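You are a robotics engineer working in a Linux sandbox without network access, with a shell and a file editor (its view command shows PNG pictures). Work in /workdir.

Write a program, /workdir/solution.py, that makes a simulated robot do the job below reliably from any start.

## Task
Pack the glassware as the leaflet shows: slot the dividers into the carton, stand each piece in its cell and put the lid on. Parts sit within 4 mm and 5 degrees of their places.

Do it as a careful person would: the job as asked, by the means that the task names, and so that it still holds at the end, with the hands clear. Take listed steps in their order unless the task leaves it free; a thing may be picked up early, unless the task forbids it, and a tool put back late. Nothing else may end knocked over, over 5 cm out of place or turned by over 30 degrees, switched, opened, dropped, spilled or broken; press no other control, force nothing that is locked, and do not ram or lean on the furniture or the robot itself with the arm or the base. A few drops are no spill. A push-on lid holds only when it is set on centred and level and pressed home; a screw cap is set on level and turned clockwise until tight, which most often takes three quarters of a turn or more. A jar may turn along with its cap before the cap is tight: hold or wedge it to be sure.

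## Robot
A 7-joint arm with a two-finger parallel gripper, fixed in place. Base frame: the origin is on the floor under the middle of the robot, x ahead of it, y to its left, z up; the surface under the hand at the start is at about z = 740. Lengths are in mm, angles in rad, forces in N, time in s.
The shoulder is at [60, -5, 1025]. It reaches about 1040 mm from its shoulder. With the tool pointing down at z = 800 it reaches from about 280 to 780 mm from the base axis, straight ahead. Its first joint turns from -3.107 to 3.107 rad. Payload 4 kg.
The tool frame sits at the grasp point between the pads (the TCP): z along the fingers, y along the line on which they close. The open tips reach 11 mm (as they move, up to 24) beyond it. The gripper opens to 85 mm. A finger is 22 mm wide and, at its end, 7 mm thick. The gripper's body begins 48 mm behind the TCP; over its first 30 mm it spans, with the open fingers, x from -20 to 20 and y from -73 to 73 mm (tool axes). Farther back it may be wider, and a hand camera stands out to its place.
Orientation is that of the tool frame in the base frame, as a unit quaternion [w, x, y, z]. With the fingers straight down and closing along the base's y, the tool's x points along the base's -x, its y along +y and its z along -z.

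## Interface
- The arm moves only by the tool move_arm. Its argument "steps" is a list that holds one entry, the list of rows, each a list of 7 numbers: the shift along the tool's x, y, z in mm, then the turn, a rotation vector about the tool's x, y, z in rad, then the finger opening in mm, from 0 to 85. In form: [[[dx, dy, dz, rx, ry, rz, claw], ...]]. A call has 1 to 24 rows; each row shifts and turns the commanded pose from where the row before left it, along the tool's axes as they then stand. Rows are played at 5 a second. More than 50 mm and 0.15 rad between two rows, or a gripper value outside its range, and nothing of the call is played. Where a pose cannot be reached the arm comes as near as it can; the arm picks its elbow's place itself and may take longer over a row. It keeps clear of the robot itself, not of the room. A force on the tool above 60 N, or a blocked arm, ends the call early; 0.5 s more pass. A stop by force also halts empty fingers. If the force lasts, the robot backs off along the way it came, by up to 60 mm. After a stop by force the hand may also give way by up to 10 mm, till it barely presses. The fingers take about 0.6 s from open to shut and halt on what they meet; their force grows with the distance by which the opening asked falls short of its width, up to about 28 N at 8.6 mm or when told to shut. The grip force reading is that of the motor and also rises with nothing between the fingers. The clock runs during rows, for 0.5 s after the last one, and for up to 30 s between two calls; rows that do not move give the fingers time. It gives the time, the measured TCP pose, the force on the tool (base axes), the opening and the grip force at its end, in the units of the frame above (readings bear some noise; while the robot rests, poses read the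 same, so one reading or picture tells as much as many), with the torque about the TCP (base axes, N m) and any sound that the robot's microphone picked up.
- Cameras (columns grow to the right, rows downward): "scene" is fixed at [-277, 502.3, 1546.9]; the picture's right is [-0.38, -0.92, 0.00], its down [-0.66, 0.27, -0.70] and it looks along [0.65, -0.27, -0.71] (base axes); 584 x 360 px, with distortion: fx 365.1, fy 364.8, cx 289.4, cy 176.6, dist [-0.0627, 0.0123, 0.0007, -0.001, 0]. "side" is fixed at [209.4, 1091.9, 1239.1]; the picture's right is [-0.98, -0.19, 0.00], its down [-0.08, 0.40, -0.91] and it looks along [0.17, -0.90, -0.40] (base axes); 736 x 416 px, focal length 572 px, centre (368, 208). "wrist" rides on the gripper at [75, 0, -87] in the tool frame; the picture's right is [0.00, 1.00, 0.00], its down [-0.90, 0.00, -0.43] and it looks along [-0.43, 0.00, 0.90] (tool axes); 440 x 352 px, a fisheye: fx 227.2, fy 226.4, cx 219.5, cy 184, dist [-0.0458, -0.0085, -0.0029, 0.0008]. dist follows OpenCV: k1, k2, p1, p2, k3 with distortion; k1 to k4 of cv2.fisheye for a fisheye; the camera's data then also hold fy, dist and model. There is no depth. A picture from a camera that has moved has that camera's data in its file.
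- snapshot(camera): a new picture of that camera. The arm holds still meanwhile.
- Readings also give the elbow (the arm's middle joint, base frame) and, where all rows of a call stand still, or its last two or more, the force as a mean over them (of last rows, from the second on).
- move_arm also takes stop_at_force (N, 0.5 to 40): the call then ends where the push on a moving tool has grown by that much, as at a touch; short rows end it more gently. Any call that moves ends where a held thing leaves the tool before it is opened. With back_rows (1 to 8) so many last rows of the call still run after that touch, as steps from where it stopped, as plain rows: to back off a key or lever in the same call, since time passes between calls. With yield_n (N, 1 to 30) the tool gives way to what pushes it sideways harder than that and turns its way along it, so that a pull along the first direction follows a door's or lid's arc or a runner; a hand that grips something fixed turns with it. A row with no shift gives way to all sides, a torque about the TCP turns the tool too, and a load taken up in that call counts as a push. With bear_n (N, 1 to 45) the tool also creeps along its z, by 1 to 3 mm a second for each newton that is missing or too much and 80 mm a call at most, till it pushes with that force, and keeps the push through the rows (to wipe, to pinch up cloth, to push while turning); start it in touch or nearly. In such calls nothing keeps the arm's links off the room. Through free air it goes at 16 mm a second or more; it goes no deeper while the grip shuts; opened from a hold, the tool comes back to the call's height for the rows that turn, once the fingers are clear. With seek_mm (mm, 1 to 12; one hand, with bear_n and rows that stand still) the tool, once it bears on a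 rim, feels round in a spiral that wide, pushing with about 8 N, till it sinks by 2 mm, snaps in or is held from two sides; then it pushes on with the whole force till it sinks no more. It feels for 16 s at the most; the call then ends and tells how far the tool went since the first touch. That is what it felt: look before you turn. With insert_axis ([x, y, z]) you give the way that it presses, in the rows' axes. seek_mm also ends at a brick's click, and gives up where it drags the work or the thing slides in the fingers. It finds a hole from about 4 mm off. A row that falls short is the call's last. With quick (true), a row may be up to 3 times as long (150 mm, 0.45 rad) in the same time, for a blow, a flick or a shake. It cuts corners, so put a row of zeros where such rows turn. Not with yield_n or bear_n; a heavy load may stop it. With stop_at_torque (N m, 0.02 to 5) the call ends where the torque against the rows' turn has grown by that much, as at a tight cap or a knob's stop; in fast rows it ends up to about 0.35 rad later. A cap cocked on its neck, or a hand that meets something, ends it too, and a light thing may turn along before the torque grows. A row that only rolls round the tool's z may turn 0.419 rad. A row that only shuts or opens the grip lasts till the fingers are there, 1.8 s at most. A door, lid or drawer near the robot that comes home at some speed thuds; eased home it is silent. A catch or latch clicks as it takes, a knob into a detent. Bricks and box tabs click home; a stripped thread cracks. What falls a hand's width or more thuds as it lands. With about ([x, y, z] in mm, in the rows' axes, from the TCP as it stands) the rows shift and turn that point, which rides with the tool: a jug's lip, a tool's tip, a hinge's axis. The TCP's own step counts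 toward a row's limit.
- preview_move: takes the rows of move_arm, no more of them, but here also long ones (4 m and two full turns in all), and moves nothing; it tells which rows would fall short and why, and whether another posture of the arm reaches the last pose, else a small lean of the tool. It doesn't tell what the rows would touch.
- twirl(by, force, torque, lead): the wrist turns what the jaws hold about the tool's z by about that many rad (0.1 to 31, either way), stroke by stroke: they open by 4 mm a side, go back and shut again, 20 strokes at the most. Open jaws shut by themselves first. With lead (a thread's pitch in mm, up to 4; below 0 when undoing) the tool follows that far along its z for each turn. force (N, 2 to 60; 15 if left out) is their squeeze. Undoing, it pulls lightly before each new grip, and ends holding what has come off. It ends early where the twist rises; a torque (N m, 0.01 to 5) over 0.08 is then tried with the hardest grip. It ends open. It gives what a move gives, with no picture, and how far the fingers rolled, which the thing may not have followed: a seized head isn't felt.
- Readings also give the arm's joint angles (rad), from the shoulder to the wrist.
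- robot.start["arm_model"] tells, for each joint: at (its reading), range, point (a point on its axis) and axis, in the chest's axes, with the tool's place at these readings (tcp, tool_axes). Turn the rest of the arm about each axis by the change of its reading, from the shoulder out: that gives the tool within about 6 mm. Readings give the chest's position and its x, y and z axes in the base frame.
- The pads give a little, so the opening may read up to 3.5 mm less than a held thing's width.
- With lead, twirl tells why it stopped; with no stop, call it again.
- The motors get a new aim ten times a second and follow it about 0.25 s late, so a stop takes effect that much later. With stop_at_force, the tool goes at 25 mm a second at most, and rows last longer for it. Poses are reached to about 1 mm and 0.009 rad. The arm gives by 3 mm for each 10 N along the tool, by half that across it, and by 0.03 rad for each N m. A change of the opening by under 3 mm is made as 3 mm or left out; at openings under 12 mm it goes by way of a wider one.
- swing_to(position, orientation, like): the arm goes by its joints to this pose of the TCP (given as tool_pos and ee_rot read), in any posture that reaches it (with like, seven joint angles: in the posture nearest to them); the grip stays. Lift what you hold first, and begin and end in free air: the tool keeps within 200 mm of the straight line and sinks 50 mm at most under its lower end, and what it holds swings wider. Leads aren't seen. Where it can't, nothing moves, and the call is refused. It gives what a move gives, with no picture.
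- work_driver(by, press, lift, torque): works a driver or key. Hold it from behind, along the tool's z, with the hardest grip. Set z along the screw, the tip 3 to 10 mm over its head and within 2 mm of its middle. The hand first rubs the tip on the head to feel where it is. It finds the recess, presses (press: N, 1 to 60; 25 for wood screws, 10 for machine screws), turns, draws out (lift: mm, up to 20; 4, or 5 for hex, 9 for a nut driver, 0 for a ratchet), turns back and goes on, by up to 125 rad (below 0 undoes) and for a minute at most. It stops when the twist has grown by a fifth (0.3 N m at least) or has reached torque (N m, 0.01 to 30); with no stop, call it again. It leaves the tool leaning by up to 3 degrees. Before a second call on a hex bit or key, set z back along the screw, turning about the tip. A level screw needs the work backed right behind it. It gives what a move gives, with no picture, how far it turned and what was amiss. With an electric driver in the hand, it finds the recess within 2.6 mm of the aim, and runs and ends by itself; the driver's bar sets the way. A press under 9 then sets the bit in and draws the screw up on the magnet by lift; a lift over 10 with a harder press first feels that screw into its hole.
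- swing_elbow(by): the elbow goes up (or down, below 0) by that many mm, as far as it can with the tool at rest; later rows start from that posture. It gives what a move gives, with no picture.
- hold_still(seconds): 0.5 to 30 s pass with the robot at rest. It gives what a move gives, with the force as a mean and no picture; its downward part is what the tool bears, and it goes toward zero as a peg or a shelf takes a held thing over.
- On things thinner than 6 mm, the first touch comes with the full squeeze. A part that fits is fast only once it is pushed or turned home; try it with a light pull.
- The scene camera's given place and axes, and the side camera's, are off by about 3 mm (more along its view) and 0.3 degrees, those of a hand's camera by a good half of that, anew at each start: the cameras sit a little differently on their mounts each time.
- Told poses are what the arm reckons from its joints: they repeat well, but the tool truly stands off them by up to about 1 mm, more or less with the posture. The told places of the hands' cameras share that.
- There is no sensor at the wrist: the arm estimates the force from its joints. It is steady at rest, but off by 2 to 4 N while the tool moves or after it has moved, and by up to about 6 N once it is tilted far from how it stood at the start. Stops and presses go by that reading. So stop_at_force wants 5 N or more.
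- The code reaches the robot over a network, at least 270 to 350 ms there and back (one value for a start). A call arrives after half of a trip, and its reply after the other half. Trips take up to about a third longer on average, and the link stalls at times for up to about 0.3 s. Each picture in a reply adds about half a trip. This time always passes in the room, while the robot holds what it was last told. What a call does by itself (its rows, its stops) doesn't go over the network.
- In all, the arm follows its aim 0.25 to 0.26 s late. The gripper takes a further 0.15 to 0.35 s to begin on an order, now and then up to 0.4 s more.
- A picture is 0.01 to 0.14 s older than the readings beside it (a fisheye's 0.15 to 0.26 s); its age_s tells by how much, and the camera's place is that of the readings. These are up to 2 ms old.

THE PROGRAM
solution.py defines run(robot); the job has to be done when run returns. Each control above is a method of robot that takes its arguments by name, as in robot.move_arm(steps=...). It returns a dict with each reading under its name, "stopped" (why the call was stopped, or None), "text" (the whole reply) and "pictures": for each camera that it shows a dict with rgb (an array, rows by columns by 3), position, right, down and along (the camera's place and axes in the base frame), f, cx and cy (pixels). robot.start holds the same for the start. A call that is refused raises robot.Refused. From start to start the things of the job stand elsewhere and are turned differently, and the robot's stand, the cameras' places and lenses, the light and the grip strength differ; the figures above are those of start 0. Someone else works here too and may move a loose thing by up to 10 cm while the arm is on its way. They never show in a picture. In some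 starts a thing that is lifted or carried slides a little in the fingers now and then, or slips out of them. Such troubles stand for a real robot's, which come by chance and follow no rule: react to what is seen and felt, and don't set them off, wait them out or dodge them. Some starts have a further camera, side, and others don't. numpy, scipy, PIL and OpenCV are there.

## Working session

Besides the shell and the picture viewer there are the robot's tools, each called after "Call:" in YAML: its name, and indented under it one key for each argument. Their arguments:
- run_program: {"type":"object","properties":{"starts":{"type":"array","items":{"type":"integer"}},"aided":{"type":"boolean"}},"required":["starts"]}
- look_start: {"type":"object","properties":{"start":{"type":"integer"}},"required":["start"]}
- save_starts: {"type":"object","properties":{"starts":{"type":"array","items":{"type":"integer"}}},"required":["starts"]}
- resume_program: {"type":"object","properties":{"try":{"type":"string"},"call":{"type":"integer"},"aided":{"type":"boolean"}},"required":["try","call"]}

Start 0 reads:
time: 0.0
tool_pos: [421.1, 184.5, 1046.6]
ee_rot: [0.0, -0.001, 1.0, 0.0]
wrist_force: [0.0, 0.0, 0.0]
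moment: [0.0, 0.0, 0.0]
grip_width: 85.3
grip_force: 0.0
joint angles: [0.002, 0.304, -0.63, 1.56, 0.182, 1.339, 2.491]
elbow: [182.0, -5.9, 1428.1]
chest position: [-0.1, 0.0, 1024.7]
chest axes: [[1.0, 0.0, 0.0], [0.0, 1.0, 0.0], [0.0, 0.0, 1.0]]
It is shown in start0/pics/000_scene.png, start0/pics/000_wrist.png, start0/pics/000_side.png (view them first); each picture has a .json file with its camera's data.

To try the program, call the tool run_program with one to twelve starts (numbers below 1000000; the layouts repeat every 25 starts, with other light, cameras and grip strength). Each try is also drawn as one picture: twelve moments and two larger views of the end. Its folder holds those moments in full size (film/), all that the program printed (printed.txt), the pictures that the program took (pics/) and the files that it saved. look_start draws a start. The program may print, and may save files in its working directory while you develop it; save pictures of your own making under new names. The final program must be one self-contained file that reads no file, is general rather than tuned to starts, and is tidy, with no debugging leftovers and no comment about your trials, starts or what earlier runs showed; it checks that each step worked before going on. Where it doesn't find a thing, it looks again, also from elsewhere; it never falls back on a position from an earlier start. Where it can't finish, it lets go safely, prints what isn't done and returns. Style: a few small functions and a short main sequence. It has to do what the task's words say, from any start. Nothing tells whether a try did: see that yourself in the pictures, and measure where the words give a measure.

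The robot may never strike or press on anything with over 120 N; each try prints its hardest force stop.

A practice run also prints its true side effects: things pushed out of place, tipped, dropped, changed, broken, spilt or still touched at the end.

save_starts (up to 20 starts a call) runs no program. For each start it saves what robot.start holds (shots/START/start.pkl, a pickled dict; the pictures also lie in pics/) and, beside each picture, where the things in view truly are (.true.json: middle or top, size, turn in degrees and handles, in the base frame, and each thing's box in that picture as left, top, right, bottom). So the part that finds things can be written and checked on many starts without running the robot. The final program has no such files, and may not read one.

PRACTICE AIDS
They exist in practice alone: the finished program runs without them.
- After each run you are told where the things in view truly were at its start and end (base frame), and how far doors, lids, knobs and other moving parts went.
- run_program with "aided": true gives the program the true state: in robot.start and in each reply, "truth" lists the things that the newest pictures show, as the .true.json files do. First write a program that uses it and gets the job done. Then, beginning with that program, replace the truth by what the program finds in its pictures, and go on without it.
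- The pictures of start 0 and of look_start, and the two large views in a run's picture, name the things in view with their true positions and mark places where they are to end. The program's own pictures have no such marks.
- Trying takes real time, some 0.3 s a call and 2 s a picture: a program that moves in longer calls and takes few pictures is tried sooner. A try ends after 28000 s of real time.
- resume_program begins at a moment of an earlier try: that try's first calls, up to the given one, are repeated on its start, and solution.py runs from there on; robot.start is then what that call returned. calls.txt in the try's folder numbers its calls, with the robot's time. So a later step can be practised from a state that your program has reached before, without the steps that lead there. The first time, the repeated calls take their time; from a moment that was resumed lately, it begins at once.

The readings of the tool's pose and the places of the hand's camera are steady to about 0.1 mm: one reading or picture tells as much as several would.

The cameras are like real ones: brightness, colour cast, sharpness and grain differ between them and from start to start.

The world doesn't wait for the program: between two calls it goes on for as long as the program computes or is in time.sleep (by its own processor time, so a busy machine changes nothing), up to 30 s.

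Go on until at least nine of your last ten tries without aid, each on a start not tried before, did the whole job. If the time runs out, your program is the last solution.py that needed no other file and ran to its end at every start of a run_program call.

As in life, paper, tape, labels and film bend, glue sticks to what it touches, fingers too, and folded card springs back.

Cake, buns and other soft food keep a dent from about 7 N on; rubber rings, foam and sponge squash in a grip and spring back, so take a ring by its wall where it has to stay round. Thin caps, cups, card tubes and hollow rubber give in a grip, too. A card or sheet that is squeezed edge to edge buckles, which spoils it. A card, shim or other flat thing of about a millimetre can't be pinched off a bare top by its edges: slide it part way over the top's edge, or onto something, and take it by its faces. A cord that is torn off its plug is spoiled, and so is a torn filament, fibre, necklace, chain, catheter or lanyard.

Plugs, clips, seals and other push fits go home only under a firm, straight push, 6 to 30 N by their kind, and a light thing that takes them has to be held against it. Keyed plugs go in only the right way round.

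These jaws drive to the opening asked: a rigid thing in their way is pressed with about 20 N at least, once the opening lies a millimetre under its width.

```bash
cd /workdir; ls -laR . | head -50; cat start0/pics/*.json; nproc; free -g; python3 -c "import cv2, numpy, scipy; print(cv2.__version__, numpy.__version__, scipy.__version__)"
```

```text
.:
total 16
drwxr-xr-x  4 agent agent 4096 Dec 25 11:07 .
drwxr-xr-x 22 root  root  4096 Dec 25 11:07 ..
drwxr-xr-x  2 agent agent 4096 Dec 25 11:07 pics
drwxr-xr-x  3 agent agent 4096 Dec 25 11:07 start0

./pics:
total 8
drwxr-xr-x 2 agent agent 4096 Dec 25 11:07 .
drwxr-xr-x 4 agent agent 4096 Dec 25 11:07 ..

./start0:
total 12
drwxr-xr-x 3 agent agent 4096 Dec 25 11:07 .
drwxr-xr-x 4 agent agent 4096 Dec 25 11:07 ..
drwxr-xr-x 2 agent agent 4096 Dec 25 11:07 pics

./start0/pics:
total 944
drwxr-xr-x 2 agent agent   4096 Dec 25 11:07 .
drwxr-xr-x 3 agent agent   4096 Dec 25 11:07 ..
-rw-r--r-- 1 agent agent    276 Jan  1  1970 000_scene.json
-rw-r--r-- 1 agent agent 281394 Jan  1  1970 000_scene.png
-rw-r--r-- 1 agent agent    197 Jan  1  1970 000_side.json
-rw-r--r-- 1 agent agent 429367 Jan  1  1970 000_side.png
-rw-r--r-- 1 agent agent    272 Jan  1  1970 000_wrist.json
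-rw-r--r-- 1 agent agent 229760 Jan  1  1970 000_wrist.png
{"position": [-277.0, 502.3, 1546.9], "right": [-0.3819, -0.9242, 0.0], "down": [-0.6595, 0.2726, -0.7005], "along": [0.6474, -0.2676, -0.7136], "f": 365.1, "cx": 289.4, "cy": 176.6, "fy": 364.8, "dist": [-0.0627, 0.0123, 0.0007, -0.001, 0], "model": "radial", "age_s": 0.037}{"position": [209.4, 1091.9, 1239.1], "right": [-0.9818, -0.1899, 0.0], "down": [-0.0768, 0.3972, -0.9145], "along": [0.1737, -0.8979, -0.4045], "f": 571.5, "cx": 368.0, "cy": 208.0, "age_s": 0.04}{"position": [345.0, 186.3, 1132.4], "right": [-0.0024, 1.0, -0.0001], "down": [0.9024, 0.0022, 0.4308], "along": [0.4308, 0.0009, -0.9024], "f": 227.2, "cx": 219.5, "cy": 184.0, "fy": 226.4, "dist": [-0.0458, -0.0085, -0.0029, 0.0008], "model": "fisheye", "age_s": 0.204}2
               total        used        free      shared  buff/cache   available
Mem:               3           0           3           0           0           3
Swap:              0           0           0
4.12.0 2.3.5 1.16.1
```

View /workdir/start0/pics/000_scene.png

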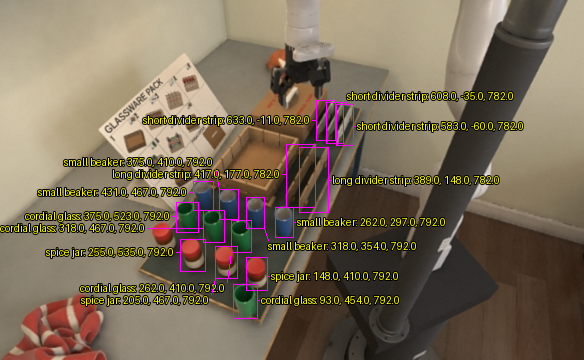

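View /workdir/start0/pics/000_wrist.png

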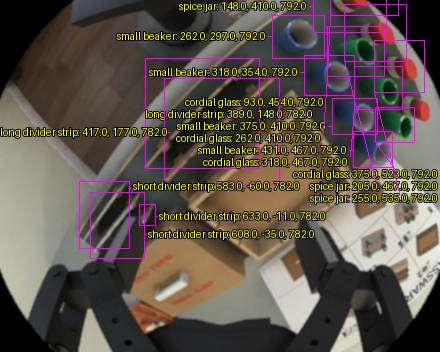

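View /workdir/start0/pics/000_side.png

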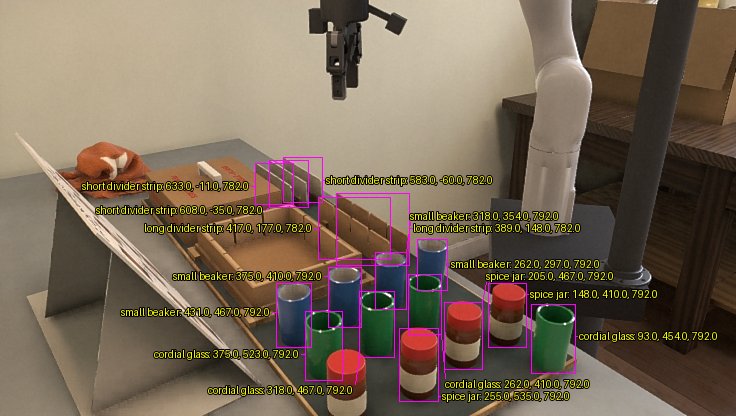

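Call:
save_starts:
  starts: [0,1,2,3,4,5,6,7,8,9,10,11,12,13,14,15,16,17,18,19]

```text
shots/0: start.pkl, pics/000_scene.true.json, pics/000_wrist.true.json, pics/000_side.true.json
shots/1: start.pkl, pics/000_scene.true.json, pics/000_wrist.true.json, pics/000_side.true.json
shots/2: start.pkl, pics/000_scene.true.json, pics/000_wrist.true.json, pics/000_side.true.json
shots/3: start.pkl, pics/000_scene.true.json, pics/000_wrist.true.json, pics/000_side.true.json
shots/4: start.pkl, pics/000_scene.true.json, pics/000_wrist.true.json, pics/000_side.true.json
shots/5: start.pkl, pics/000_scene.true.json, pics/000_wrist.true.json, pics/000_side.true.json
shots/6: start.pkl, pics/000_scene.true.json, pics/000_wrist.true.json, pics/000_side.true.json
shots/7: start.pkl, pics/000_scene.true.json, pics/000_wrist.true.json, pics/000_side.true.json
shots/8: start.pkl, pics/000_scene.true.json, pics/000_wrist.true.json, pics/000_side.true.json
shots/9: start.pkl, pics/000_scene.true.json, pics/000_wrist.true.json, pics/000_side.true.json
shots/10: start.pkl, pics/000_scene.true.json, pics/000_wrist.true.json, pics/000_side.true.json
shots/11: start.pkl, pics/000_scene.true.json, pics/000_wrist.true.json, pics/000_side.true.json
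shots/12: start.pkl, pics/000_scene.true.json, pics/000_wrist.true.json, pics/000_side.true.json
shots/13: start.pkl, pics/000_scene.true.json, pics/000_wrist.true.json, pics/000_side.true.json
shots/14: start.pkl, pics/000_scene.true.json, pics/000_wrist.true.json, pics/000_side.true.json
shots/15: start.pkl, pics/000_scene.true.json, pics/000_wrist.true.json, pics/000_side.true.json
shots/16: start.pkl, pics/000_scene.true.json, pics/000_wrist.true.json, pics/000_side.true.json
shots/17: start.pkl, pics/000_scene.true.json, pics/000_wrist.true.json, pics/000_side.true.json
shots/18: start.pkl, pics/000_scene.true.json, pics/000_wrist.true.json, pics/000_side.true.json
shots/19: start.pkl, pics/000_scene.true.json, pics/000_wrist.true.json, pics/000_side.true.json
```

Call:
look_start:
  start: 1

```text
time: 0.0
tool_pos: [455.8, 296.2, 1028.9]
ee_rot: [0.0, 0.001, 1.0, 0.0]
wrist_force: [0.0, 0.0, 0.0]
moment: [0.0, 0.0, 0.0]
grip_width: 85.1
grip_force: 0.1
joint angles: [0.506, 0.471, -0.218, 1.311, 0.101, 1.37, 2.419]
elbow: [229.0, 86.8, 1400.1]
chest position: [-0.2, 0.1, 1024.9]
chest axes: [[1.0, -0.0004, 0.0], [0.0004, 1.0, 0.0], [0.0, 0.0, 1.0]]
pictures: runs/002_start1/pics/000_scene.png, runs/002_start1/pics/000_wrist.png, runs/002_start1/pics/000_side.png
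```

Call:
save_starts:
  starts: [20,21,22,23,24,25,26,27,28,29,30,31,32,33,34,35,36,37,38,39]

```text
shots/20: start.pkl, pics/000_scene.true.json, pics/000_wrist.true.json, pics/000_side.true.json
shots/21: start.pkl, pics/000_scene.true.json, pics/000_wrist.true.json, pics/000_side.true.json
shots/22: start.pkl, pics/000_scene.true.json, pics/000_wrist.true.json, pics/000_side.true.json
shots/23: start.pkl, pics/000_scene.true.json, pics/000_wrist.true.json, pics/000_side.true.json
shots/24: start.pkl, pics/000_scene.true.json, pics/000_wrist.true.json, pics/000_side.true.json
shots/25: start.pkl, pics/000_scene.true.json, pics/000_wrist.true.json, pics/000_side.true.json
shots/26: start.pkl, pics/000_scene.true.json, pics/000_wrist.true.json, pics/000_side.true.json
shots/27: start.pkl, pics/000_scene.true.json, pics/000_wrist.true.json, pics/000_side.true.json
shots/28: start.pkl, pics/000_scene.true.json, pics/000_wrist.true.json, pics/000_side.true.json
shots/29: start.pkl, pics/000_scene.true.json, pics/000_wrist.true.json, pics/000_side.true.json
shots/30: start.pkl, pics/000_scene.true.json, pics/000_wrist.true.json, pics/000_side.true.json
shots/31: start.pkl, pics/000_scene.true.json, pics/000_wrist.true.json, pics/000_side.true.json
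shots/32: start.pkl, pics/000_scene.true.json, pics/000_wrist.true.json, pics/000_side.true.json
shots/33: start.pkl, pics/000_scene.true.json, pics/000_wrist.true.json, pics/000_side.true.json
shots/34: start.pkl, pics/000_scene.true.json, pics/000_wrist.true.json, pics/000_side.true.json
shots/35: start.pkl, pics/000_scene.true.json, pics/000_wrist.true.json, pics/000_side.true.json
shots/36: start.pkl, pics/000_scene.true.json, pics/000_wrist.true.json, pics/000_side.true.json
shots/37: start.pkl, pics/000_scene.true.json, pics/000_wrist.true.json, pics/000_side.true.json
shots/38: start.pkl, pics/000_scene.true.json, pics/000_wrist.true.json, pics/000_side.true.json
shots/39: start.pkl, pics/000_scene.true.json, pics/000_wrist.true.json, pics/000_side.true.json
```

```bash
cd /workdir; ls -R shots/0 runs; cat shots/0/pics/000_scene.true.json; echo; python3 -c "
import pickle
s=pickle.load(open('shots/0/start.pkl','rb'))
for k,v in s.items():
    if k=='pictures':
        for c,p in v.items(): print(c,{a:(b if a!='rgb' else b.shape) for a,b in p.items()})
    else: print(k,v)
"
```

```text
runs:
002_start1

runs/002_start1:
pics

runs/002_start1/pics:
000_scene.json
000_scene.png
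000_side.json
000_side.png
000_wrist.json
000_wrist.png

shots/0:
pics
start.pkl

shots/0/pics:
000_scene.json
000_scene.png
000_scene.true.json
000_side.json
000_side.png
000_side.true.json
000_wrist.json
000_wrist.png
000_wrist.true.json
{"time_s": 0.0, "things": [{"name": "long divider strip", "centre": [389.0, 148.0, 782.0], "size": [235.0, 3.0, 56.0], "yaw": -45.0, "tilt": 0, "foot_top_z": [754.0, 810.0], "box": [299, 147, 328, 212]}, {"name": "long divider strip", "centre": [417.0, 177.0, 782.0], "size": [235.0, 3.0, 56.0], "yaw": -45.0, "tilt": 0, "foot_top_z": [754.0, 810.0], "box": [286, 144, 315, 207]}, {"name": "short divider strip", "centre": [583.0, -60.0, 782.0], "size": [178.0, 3.0, 56.0], "yaw": -45.0, "tilt": 0, "foot_top_z": [754.0, 810.0], "box": [336, 104, 353, 145]}, {"name": "short divider strip", "centre": [608.0, -35.0, 782.0], "size": [178.0, 3.0, 56.0], "yaw": -45.0, "tilt": 0, "foot_top_z": [754.0, 810.0], "box": [326, 102, 343, 143]}, {"name": "short divider strip", "centre": [633.0, -11.0, 782.0], "size": [178.0, 3.0, 56.0], "yaw": -45.0, "tilt": 0, "foot_top_z": [754.0, 810.0], "box": [316, 100, 335, 140]}, {"name": "small beaker", "centre": [262.0, 297.0, 792.0], "size": [46.0, 46.0, 76.0], "yaw": -45.0, "tilt": 0, "foot_top_z": [754.0, 830.0], "box": [275, 207, 293, 237]}, {"name": "small beaker", "centre": [318.0, 354.0, 792.0], "size": [46.0, 46.0, 76.0], "yaw": -45.0, "tilt": 0, "foot_top_z": [754.0, 830.0], "box": [246, 197, 264, 228]}, {"name": "small beaker", "centre": [375.0, 410.0, 792.0], "size": [46.0, 46.0, 76.0], "yaw": -45.0, "tilt": 0, "foot_top_z": [754.0, 830.0], "box": [219, 189, 238, 219]}, {"name": "small beaker", "centre": [431.0, 467.0, 792.0], "size": [46.0, 46.0, 76.0], "yaw": -45.0, "tilt": 0, "foot_top_z": [754.0,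 830.0], "box": [193, 181, 213, 210]}, {"name": "cordial glass", "centre": [93.0, 454.0, 792.0], "size": [46.0, 46.0, 76.0], "yaw": 172.0, "tilt": 0, "foot_top_z": [754.0, 830.0], "box": [233, 284, 257, 318]}, {"name": "cordial glass", "centre": [262.0, 410.0, 792.0], "size": [46.0, 46.0, 76.0], "yaw": -45.0, "tilt": 0, "foot_top_z": [754.0, 830.0], "box": [231, 220, 251, 252]}, {"name": "cordial glass", "centre": [318.0, 467.0, 792.0], "size": [46.0, 46.0, 76.0], "yaw": -45.0, "tilt": 0, "foot_top_z": [754.0, 830.0], "box": [203, 210, 224, 242]}, {"name": "cordial glass", "centre": [375.0, 523.0, 792.0], "size": [46.0, 46.0, 76.0], "yaw": -45.0, "tilt": 0, "foot_top_z": [754.0, 830.0], "box": [176, 202, 198, 232]}, {"name": "spice jar", "centre": [148.0, 410.0, 792.0], "size": [44.0, 44.0, 76.0], "yaw": -45.0, "tilt": 0, "foot_top_z": [754.0, 830.0], "box": [246, 257, 267, 290]}, {"name": "spice jar", "centre": [205.0, 467.0, 792.0], "size": [44.0, 44.0, 76.0], "yaw": -45.0, "tilt": 0, "foot_top_z": [754.0, 830.0], "box": [215, 246, 237, 278]}, {"name": "spice jar", "centre": [255.0, 535.0, 792.0], "size": [44.0, 44.0, 76.0], "yaw": -87.0, "tilt": 0, "foot_top_z": [754.0, 830.0], "box": [180, 239, 205, 271]}]}
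stopped None
text time: 0.0
tool_pos: [421.1, 184.5, 1046.6]
ee_rot: [0.0, -0.001, 1.0, 0.0]
wrist_force: [0.0, 0.0, 0.0]
moment: [0.0, 0.0, 0.0]
grip_width: 85.3
grip_force: 0.0
joint angles: [0.002, 0.304, -0.63, 1.56, 0.182, 1.339, 2.491]
elbow: [182.0, -5.9, 1428.1]
chest position: [-0.1, 0.0, 1024.7]
chest axes: [[1.0, 0.0, 0.0], [0.0, 1.0, 0.0], [0.0, 0.0, 1.0]]
time 0.0
tool_pos [421.1, 184.5, 1046.6]
ee_rot [0.0, -0.001, 1.0, 0.0]
wrist_force [0.0, 0.0, 0.0]
moment [0.0, 0.0, 0.0]
grip_width 85.3
grip_force 0.0
joint angles [0.002, 0.304, -0.63, 1.56, 0.182, 1.339, 2.491]
elbow [182.0, -5.9, 1428.1]
chest position [-0.1, 0.0, 1024.7]
chest axes [[1.0, 0.0, 0.0], [0.0, 1.0, 0.0], [0.0, 0.0, 1.0]]
scene {'position': array([-277. ,  502.3, 1546.9]), 'right': array([-0.3819, -0.9242,  0.    ]), 'down': array([-0.6595,  0.2726, -0.7005]), 'along': array([ 0.6474, -0.2676, -0.7136]), 'f': 365.1, 'cx': 289.4, 'cy': 176.6, 'fy': 364.8, 'dist': array([-0.0627,  0.0123,  0.0007, -0.001 ,  0.    ]), 'model': 'radial', 'age_s': 0.037, 'rgb': (360, 584, 3)}
wrist {'position': array([ 345. ,  186.3, 1132.4]), 'right': array([-2.4e-03,  1.0e+00, -1.0e-04]), 'down': array([0.9024, 0.0022, 0.4308]), 'along': array([ 4.308e-01,  9.000e-04, -9.024e-01]), 'f': 227.2, 'cx': 219.5, 'cy': 184.0, 'fy': 226.4, 'dist': array([-0.0458, -0.0085, -0.0029,  0.0008]), 'model': 'fisheye', 'age_s': 0.204, 'rgb': (352, 440, 3)}
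side {'position': array([ 209.4, 1091.9, 1239.1]), 'right': array([-0.9818, -0.1899,  0.    ]), 'down': array([-0.0768,  0.3972, -0.9145]), 'along': array([ 0.1737, -0.8979, -0.4045]), 'f': 571.5, 'cx': 368.0, 'cy': 208.0, 'age_s': 0.04, 'rgb': (416, 736, 3)}
arm_model {'at': [0.00175, 0.30281, -0.63059, 1.5605, 0.18204, 1.33779, 2.48989], 'range': [[-3.05433, 3.05433], [-2.19911, 2.19911], [-3.05433, 3.05433], [0.03491, 2.53073], [-3.05433, 3.05433], [-2.04204, 2.04204], [-3.05433, 3.05433]], 'point': [[60.0, 0.0, -128.4], [60.0, -5.4, 0.0], [122.8, -11.6, 200.8], [181.9, -6.4, 402.7], [339.4, 121.9, 355.7], [421.2, 184.6, 331.2], [421.1, 184.7, 163.7]], 'axis': [[0.0, 0.0, 1.0], [-0.0017, 1.0, 0.0], [-0.2983, -0.0005, -0.9545], [-0.5641, 0.8067, 0.1759], [-0.7729, -0.5909, 0.2311], [-0.6074, 0.7944, -0.0002], [0.0001, 0.0003, 1.0]], 'slides': [False, False, False, False, False, False, False], 'tcp': [421.1, 184.7, 21.7], 'tool_axes': [[-1.0, -0.001, 0.0001], [-0.001, 1.0, -0.0003], [-0.0001, -0.0003, -1.0]]}
```

```bash
cd /workdir; mkdir -p v; cat > mont.py <<'E'
import pickle,cv2,numpy as np,sys
def load(i): return pickle.load(open(f'shots/{i}/start.pkl','rb'))
if __name__=='__main__':
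    for g in range(0,25,9):
        ims=[]
        for i in range(g,g+9):
            s=load(i); im=s['pictures']['scene']['rgb'][:,:,::-1].copy()
            cv2.putText(im,str(i),(5,20),0,0.7,(0,255,255),2); ims.append(im)
        print({x.shape for x in ims})
        ims=[cv2.resize(x,(584,360)) for x in ims]
        cv2.imwrite(f'v/scene{g}.png',np.vstack([np.hstack(ims[k:k+3]) for k in (0,3,6)]))
    for i in range(40):
        s=load(i); print(i,list(s['pictures']),s['tool_pos'],s['ee_rot'],s['pictures']['scene']['position'],s['pictures']['scene']['f'],s['chest position'])
    s=load(0)
    for c in s['pictures']:
        cv2.imwrite(f'v/0_{c}.png',cv2.resize(s['pictures'][c]['rgb'][:,:,::-1],None,fx=2.6,fy=2.6,interpolation=cv2.INTER_CUBIC))
E
python3 mont.py
```

```text
{(360, 584, 3)}
{(360, 584, 3)}
{(360, 584, 3)}
0 ['scene', 'wrist', 'side'] [421.1, 184.5, 1046.6] [0.0, -0.001, 1.0, 0.0] [-277.   502.3 1546.9] 365.1 [-0.1, 0.0, 1024.7]
1 ['scene', 'wrist', 'side'] [455.8, 296.2, 1028.9] [0.0, 0.001, 1.0, 0.0] [ 898.1  476.4 1725.9] 341.1 [-0.2, 0.1, 1024.9]
2 ['scene', 'wrist', 'side'] [476.6, 191.1, 1012.6] [0.001, 0.001, 1.0, 0.001] [-777.4  611.5 2004.3] 460.5 [0.3, -0.1, 1024.7]
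3 ['scene', 'wrist', 'side'] [446.4, 109.9, 1113.3] [-0.001, 0.0, 1.0, 0.002] [-144.7  433.5 1596.5] 366.1 [0.0, -0.1, 1024.7]
4 ['scene', 'wrist', 'side'] [441.4, 130.3, 1062.3] [0.001, -0.003, 1.0, -0.002] [-291.4  475.  1624.3] 344.5 [0.0, 0.0, 1024.9]
5 ['scene', 'wrist', 'side'] [209.7, 312.1, 1108.9] [0.0, 0.0, 1.0, 0.0] [-515.4  707.  1601.8] 460.5 [0.0, -0.1, 1024.8]
6 ['scene', 'wrist', 'side'] [461.1, -47.1, 1108.1] [0.001, 0.0, 1.0, 0.0] [-342.5  306.7 1535.1] 416.7 [-0.2, 0.1, 1024.7]
7 ['scene', 'wrist', 'side'] [486.2, -152.7, 1052.0] [0.0, 0.0, 1.0, 0.0] [ 136.1  578.7 1467.3] 384.6 [-0.0, 0.1, 1025.0]
8 ['scene', 'wrist', 'side'] [302.9, 302.3, 1088.8] [0.0, 0.0, 1.0, 0.0] [-245.9  504.6 1447.4] 429.0 [-0.1, -0.1, 1024.9]
9 ['scene', 'wrist', 'side'] [450.4, 91.8, 1113.5] [0.0, 0.0, 1.0, 0.001] [-550.2  474.9 1712. ] 460.5 [-0.0, 0.1, 1024.9]
10 ['scene', 'wrist', 'side'] [459.0, -27.3, 1053.3] [0.0, 0.0, 1.0, -0.001] [ -32.1  251.5 1732.5] 392.6 [0.1, 0.0, 1024.8]
11 ['scene', 'wrist', 'side'] [457.8, -48.9, 1101.0] [0.001, -0.001, 1.0, -0.001] [-297.1  725.9 1429.8] 353.0 [-0.1, -0.1, 1024.7]
12 ['scene', 'wrist', 'side'] [-120.9, 356.6, 1036.8] [0.0, 0.001, 1.0, 0.0] [ 865.1  -35.5 1652.9] 425.2 [0.0, 0.1, 1024.8]
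13 ['scene', 'wrist', 'side'] [495.0, -223.9, 1034.0] [0.0, 0.001, 1.0, -0.001] [-169.   358.1 1577.2] 384.8 [0.1, 0.1, 1024.9]
14 ['scene', 'wrist', 'side'] [431.4, 31.8, 1109.4] [0.0, 0.0, 1.0, 0.0] [  77.7  508.7 1693.8] 334.5 [-0.2, -0.0, 1024.7]
15 ['scene', 'wrist', 'side'] [417.3, 191.6, 1058.4] [0.0, -0.001, 1.0, 0.001] [  58.3 -748.  1603.7] 376.6 [0.1, -0.0, 1024.9]
16 ['scene', 'wrist', 'side'] [316.9, 350.8, 1011.6] [0.0, 0.0, 1.0, 0.0] [ 561.3 -634.  1476. ] 412.9 [-0.1, -0.0, 1024.8]
17 ['scene', 'wrist', 'side'] [255.5, 409.6, 1006.3] [0.0, 0.0, 1.0, 0.0] [ 694.1 -664.5 2047.2] 460.5 [-0.0, -0.1, 1025.0]
18 ['scene', 'wrist', 'side'] [426.9, -169.2, 1108.7] [-0.001, -0.001, 1.0, 0.0] [ 133.4 -839.2 1672.7] 377.0 [0.1, 0.0, 1024.8]
19 ['scene', 'wrist', 'side'] [427.7, 168.9, 1090.4] [0.0, 0.0, 1.0, 0.0] [-345.5  405.4 1598.6] 394.9 [0.0, -0.0, 1024.8]
20 ['scene', 'wrist', 'side'] [442.0, 264.0, 1085.5] [0.0, 0.0, 1.0, 0.0] [ 583.9 -684.5 1513.8] 430.8 [0.0, 0.2, 1024.9]
21 ['scene', 'wrist', 'side'] [457.9, -45.1, 1052.2] [0.001, 0.0, 1.0, 0.0] [  15.4 -856.4 1686.9] 388.6 [-0.0, 0.0, 1024.9]
22 ['scene', 'wrist', 'side'] [455.5, 18.9, 1071.1] [0.0, 0.001, 1.0, -0.002] [-240.7  618.7 1509.1] 344.5 [-0.1, -0.1, 1024.9]
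23 ['scene', 'wrist', 'side'] [452.1, 301.6, 1050.4] [0.0, 0.0, 1.0, 0.0] [ 820.4 -454.6 1632.4] 343.9 [0.2, -0.1, 1024.9]
24 ['scene', 'wrist', 'side'] [530.7, -116.5, 1023.7] [0.0, -0.001, 1.0, 0.0] [-616.1  804.  1846.8] 460.5 [0.1, -0.1, 1024.8]
25 ['scene', 'wrist', 'side'] [371.4, 340.3, 1057.9] [0.0, 0.0, 1.0, 0.001] [ 520.8 -627.8 1423.7] 448.6 [0.0, -0.0, 1025.0]
26 ['scene', 'wrist', 'side'] [467.0, 314.5, 1024.6] [0.0, 0.0, 1.0, 0.001] [ 988.5  266.4 1644. ] 356.4 [0.0, 0.0, 1024.8]
27 ['scene', 'wrist', 'side'] [206.9, 314.2, 1113.3] [0.0, 0.001, 1.0, 0.0] [ 681.5 -443.4 1603.5] 383.7 [0.1, 0.1, 1024.9]
28 ['scene', 'wrist', 'side'] [270.7, 371.7, 1077.7] [0.0, 0.0, 1.0, 0.0] [ 653.3 -432.2 1700. ] 381.8 [-0.1, 0.1, 1024.9]
29 ['scene', 'wrist', 'side'] [533.5, 23.7, 1032.3] [0.0, 0.0, 1.0, -0.001] [-393.9  410.7 1519.5] 384.6 [-0.1, -0.1, 1024.8]
30 ['scene', 'wrist', 'side'] [460.0, -10.1, 1098.4] [0.0, 0.0, 1.0, 0.0] [-480.2  697.9 1659.7] 460.5 [0.0, 0.1, 1024.7]
31 ['scene', 'wrist', 'side'] [127.9, 354.1, 1109.2] [0.001, 0.001, 1.0, 0.001] [ 566.2 -580.6 1652.9] 432.8 [0.1, -0.0, 1024.9]
32 ['scene', 'wrist', 'side'] [423.0, 34.1, 1087.3] [0.001, 0.0, 1.0, 0.0] [  61.3 -877.7 1641.6] 397.2 [0.0, -0.0, 1024.9]
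33 ['scene', 'wrist', 'side'] [166.6, 428.6, 1059.4] [0.0, 0.0, 1.0, 0.0] [-320.9  284.7 1397.3] 460.5 [0.0, -0.0, 1024.7]
34 ['scene', 'wrist', 'side'] [52.9, 372.6, 1083.2] [0.0, -0.002, 1.0, 0.0] [ 548.5 -580.6 1484.2] 421.4 [0.1, 0.1, 1024.9]
35 ['scene', 'wrist', 'side'] [488.5, -23.4, 1041.6] [-0.001, 0.0, 1.0, 0.002] [ -34.9  298.3 1723.6] 385.8 [-0.0, 0.1, 1024.7]
36 ['scene', 'wrist', 'side'] [191.4, 417.9, 1040.6] [-0.002, 0.001, 1.0, 0.0] [ 530.7 -284.5 1720.3] 381.9 [0.0, -0.2, 1024.9]
37 ['scene', 'wrist', 'side'] [434.6, 246.2, 1048.1] [0.0, 0.001, 1.0, 0.0] [-487.9  126.  1546.9] 382.7 [-0.1, 0.0, 1024.7]
38 ['scene', 'wrist', 'side'] [280.7, 364.1, 1050.3] [0.0, 0.0, 1.0, 0.0] [ 785.3 -518.7 1711.9] 371.1 [-0.1, -0.1, 1024.9]
39 ['scene', 'wrist', 'side'] [416.5, 195.4, 1048.5] [-0.001, 0.0, 1.0, 0.0] [ 661.9 -516.4 1563.4] 381.1 [0.1, -0.1, 1024.7]
```

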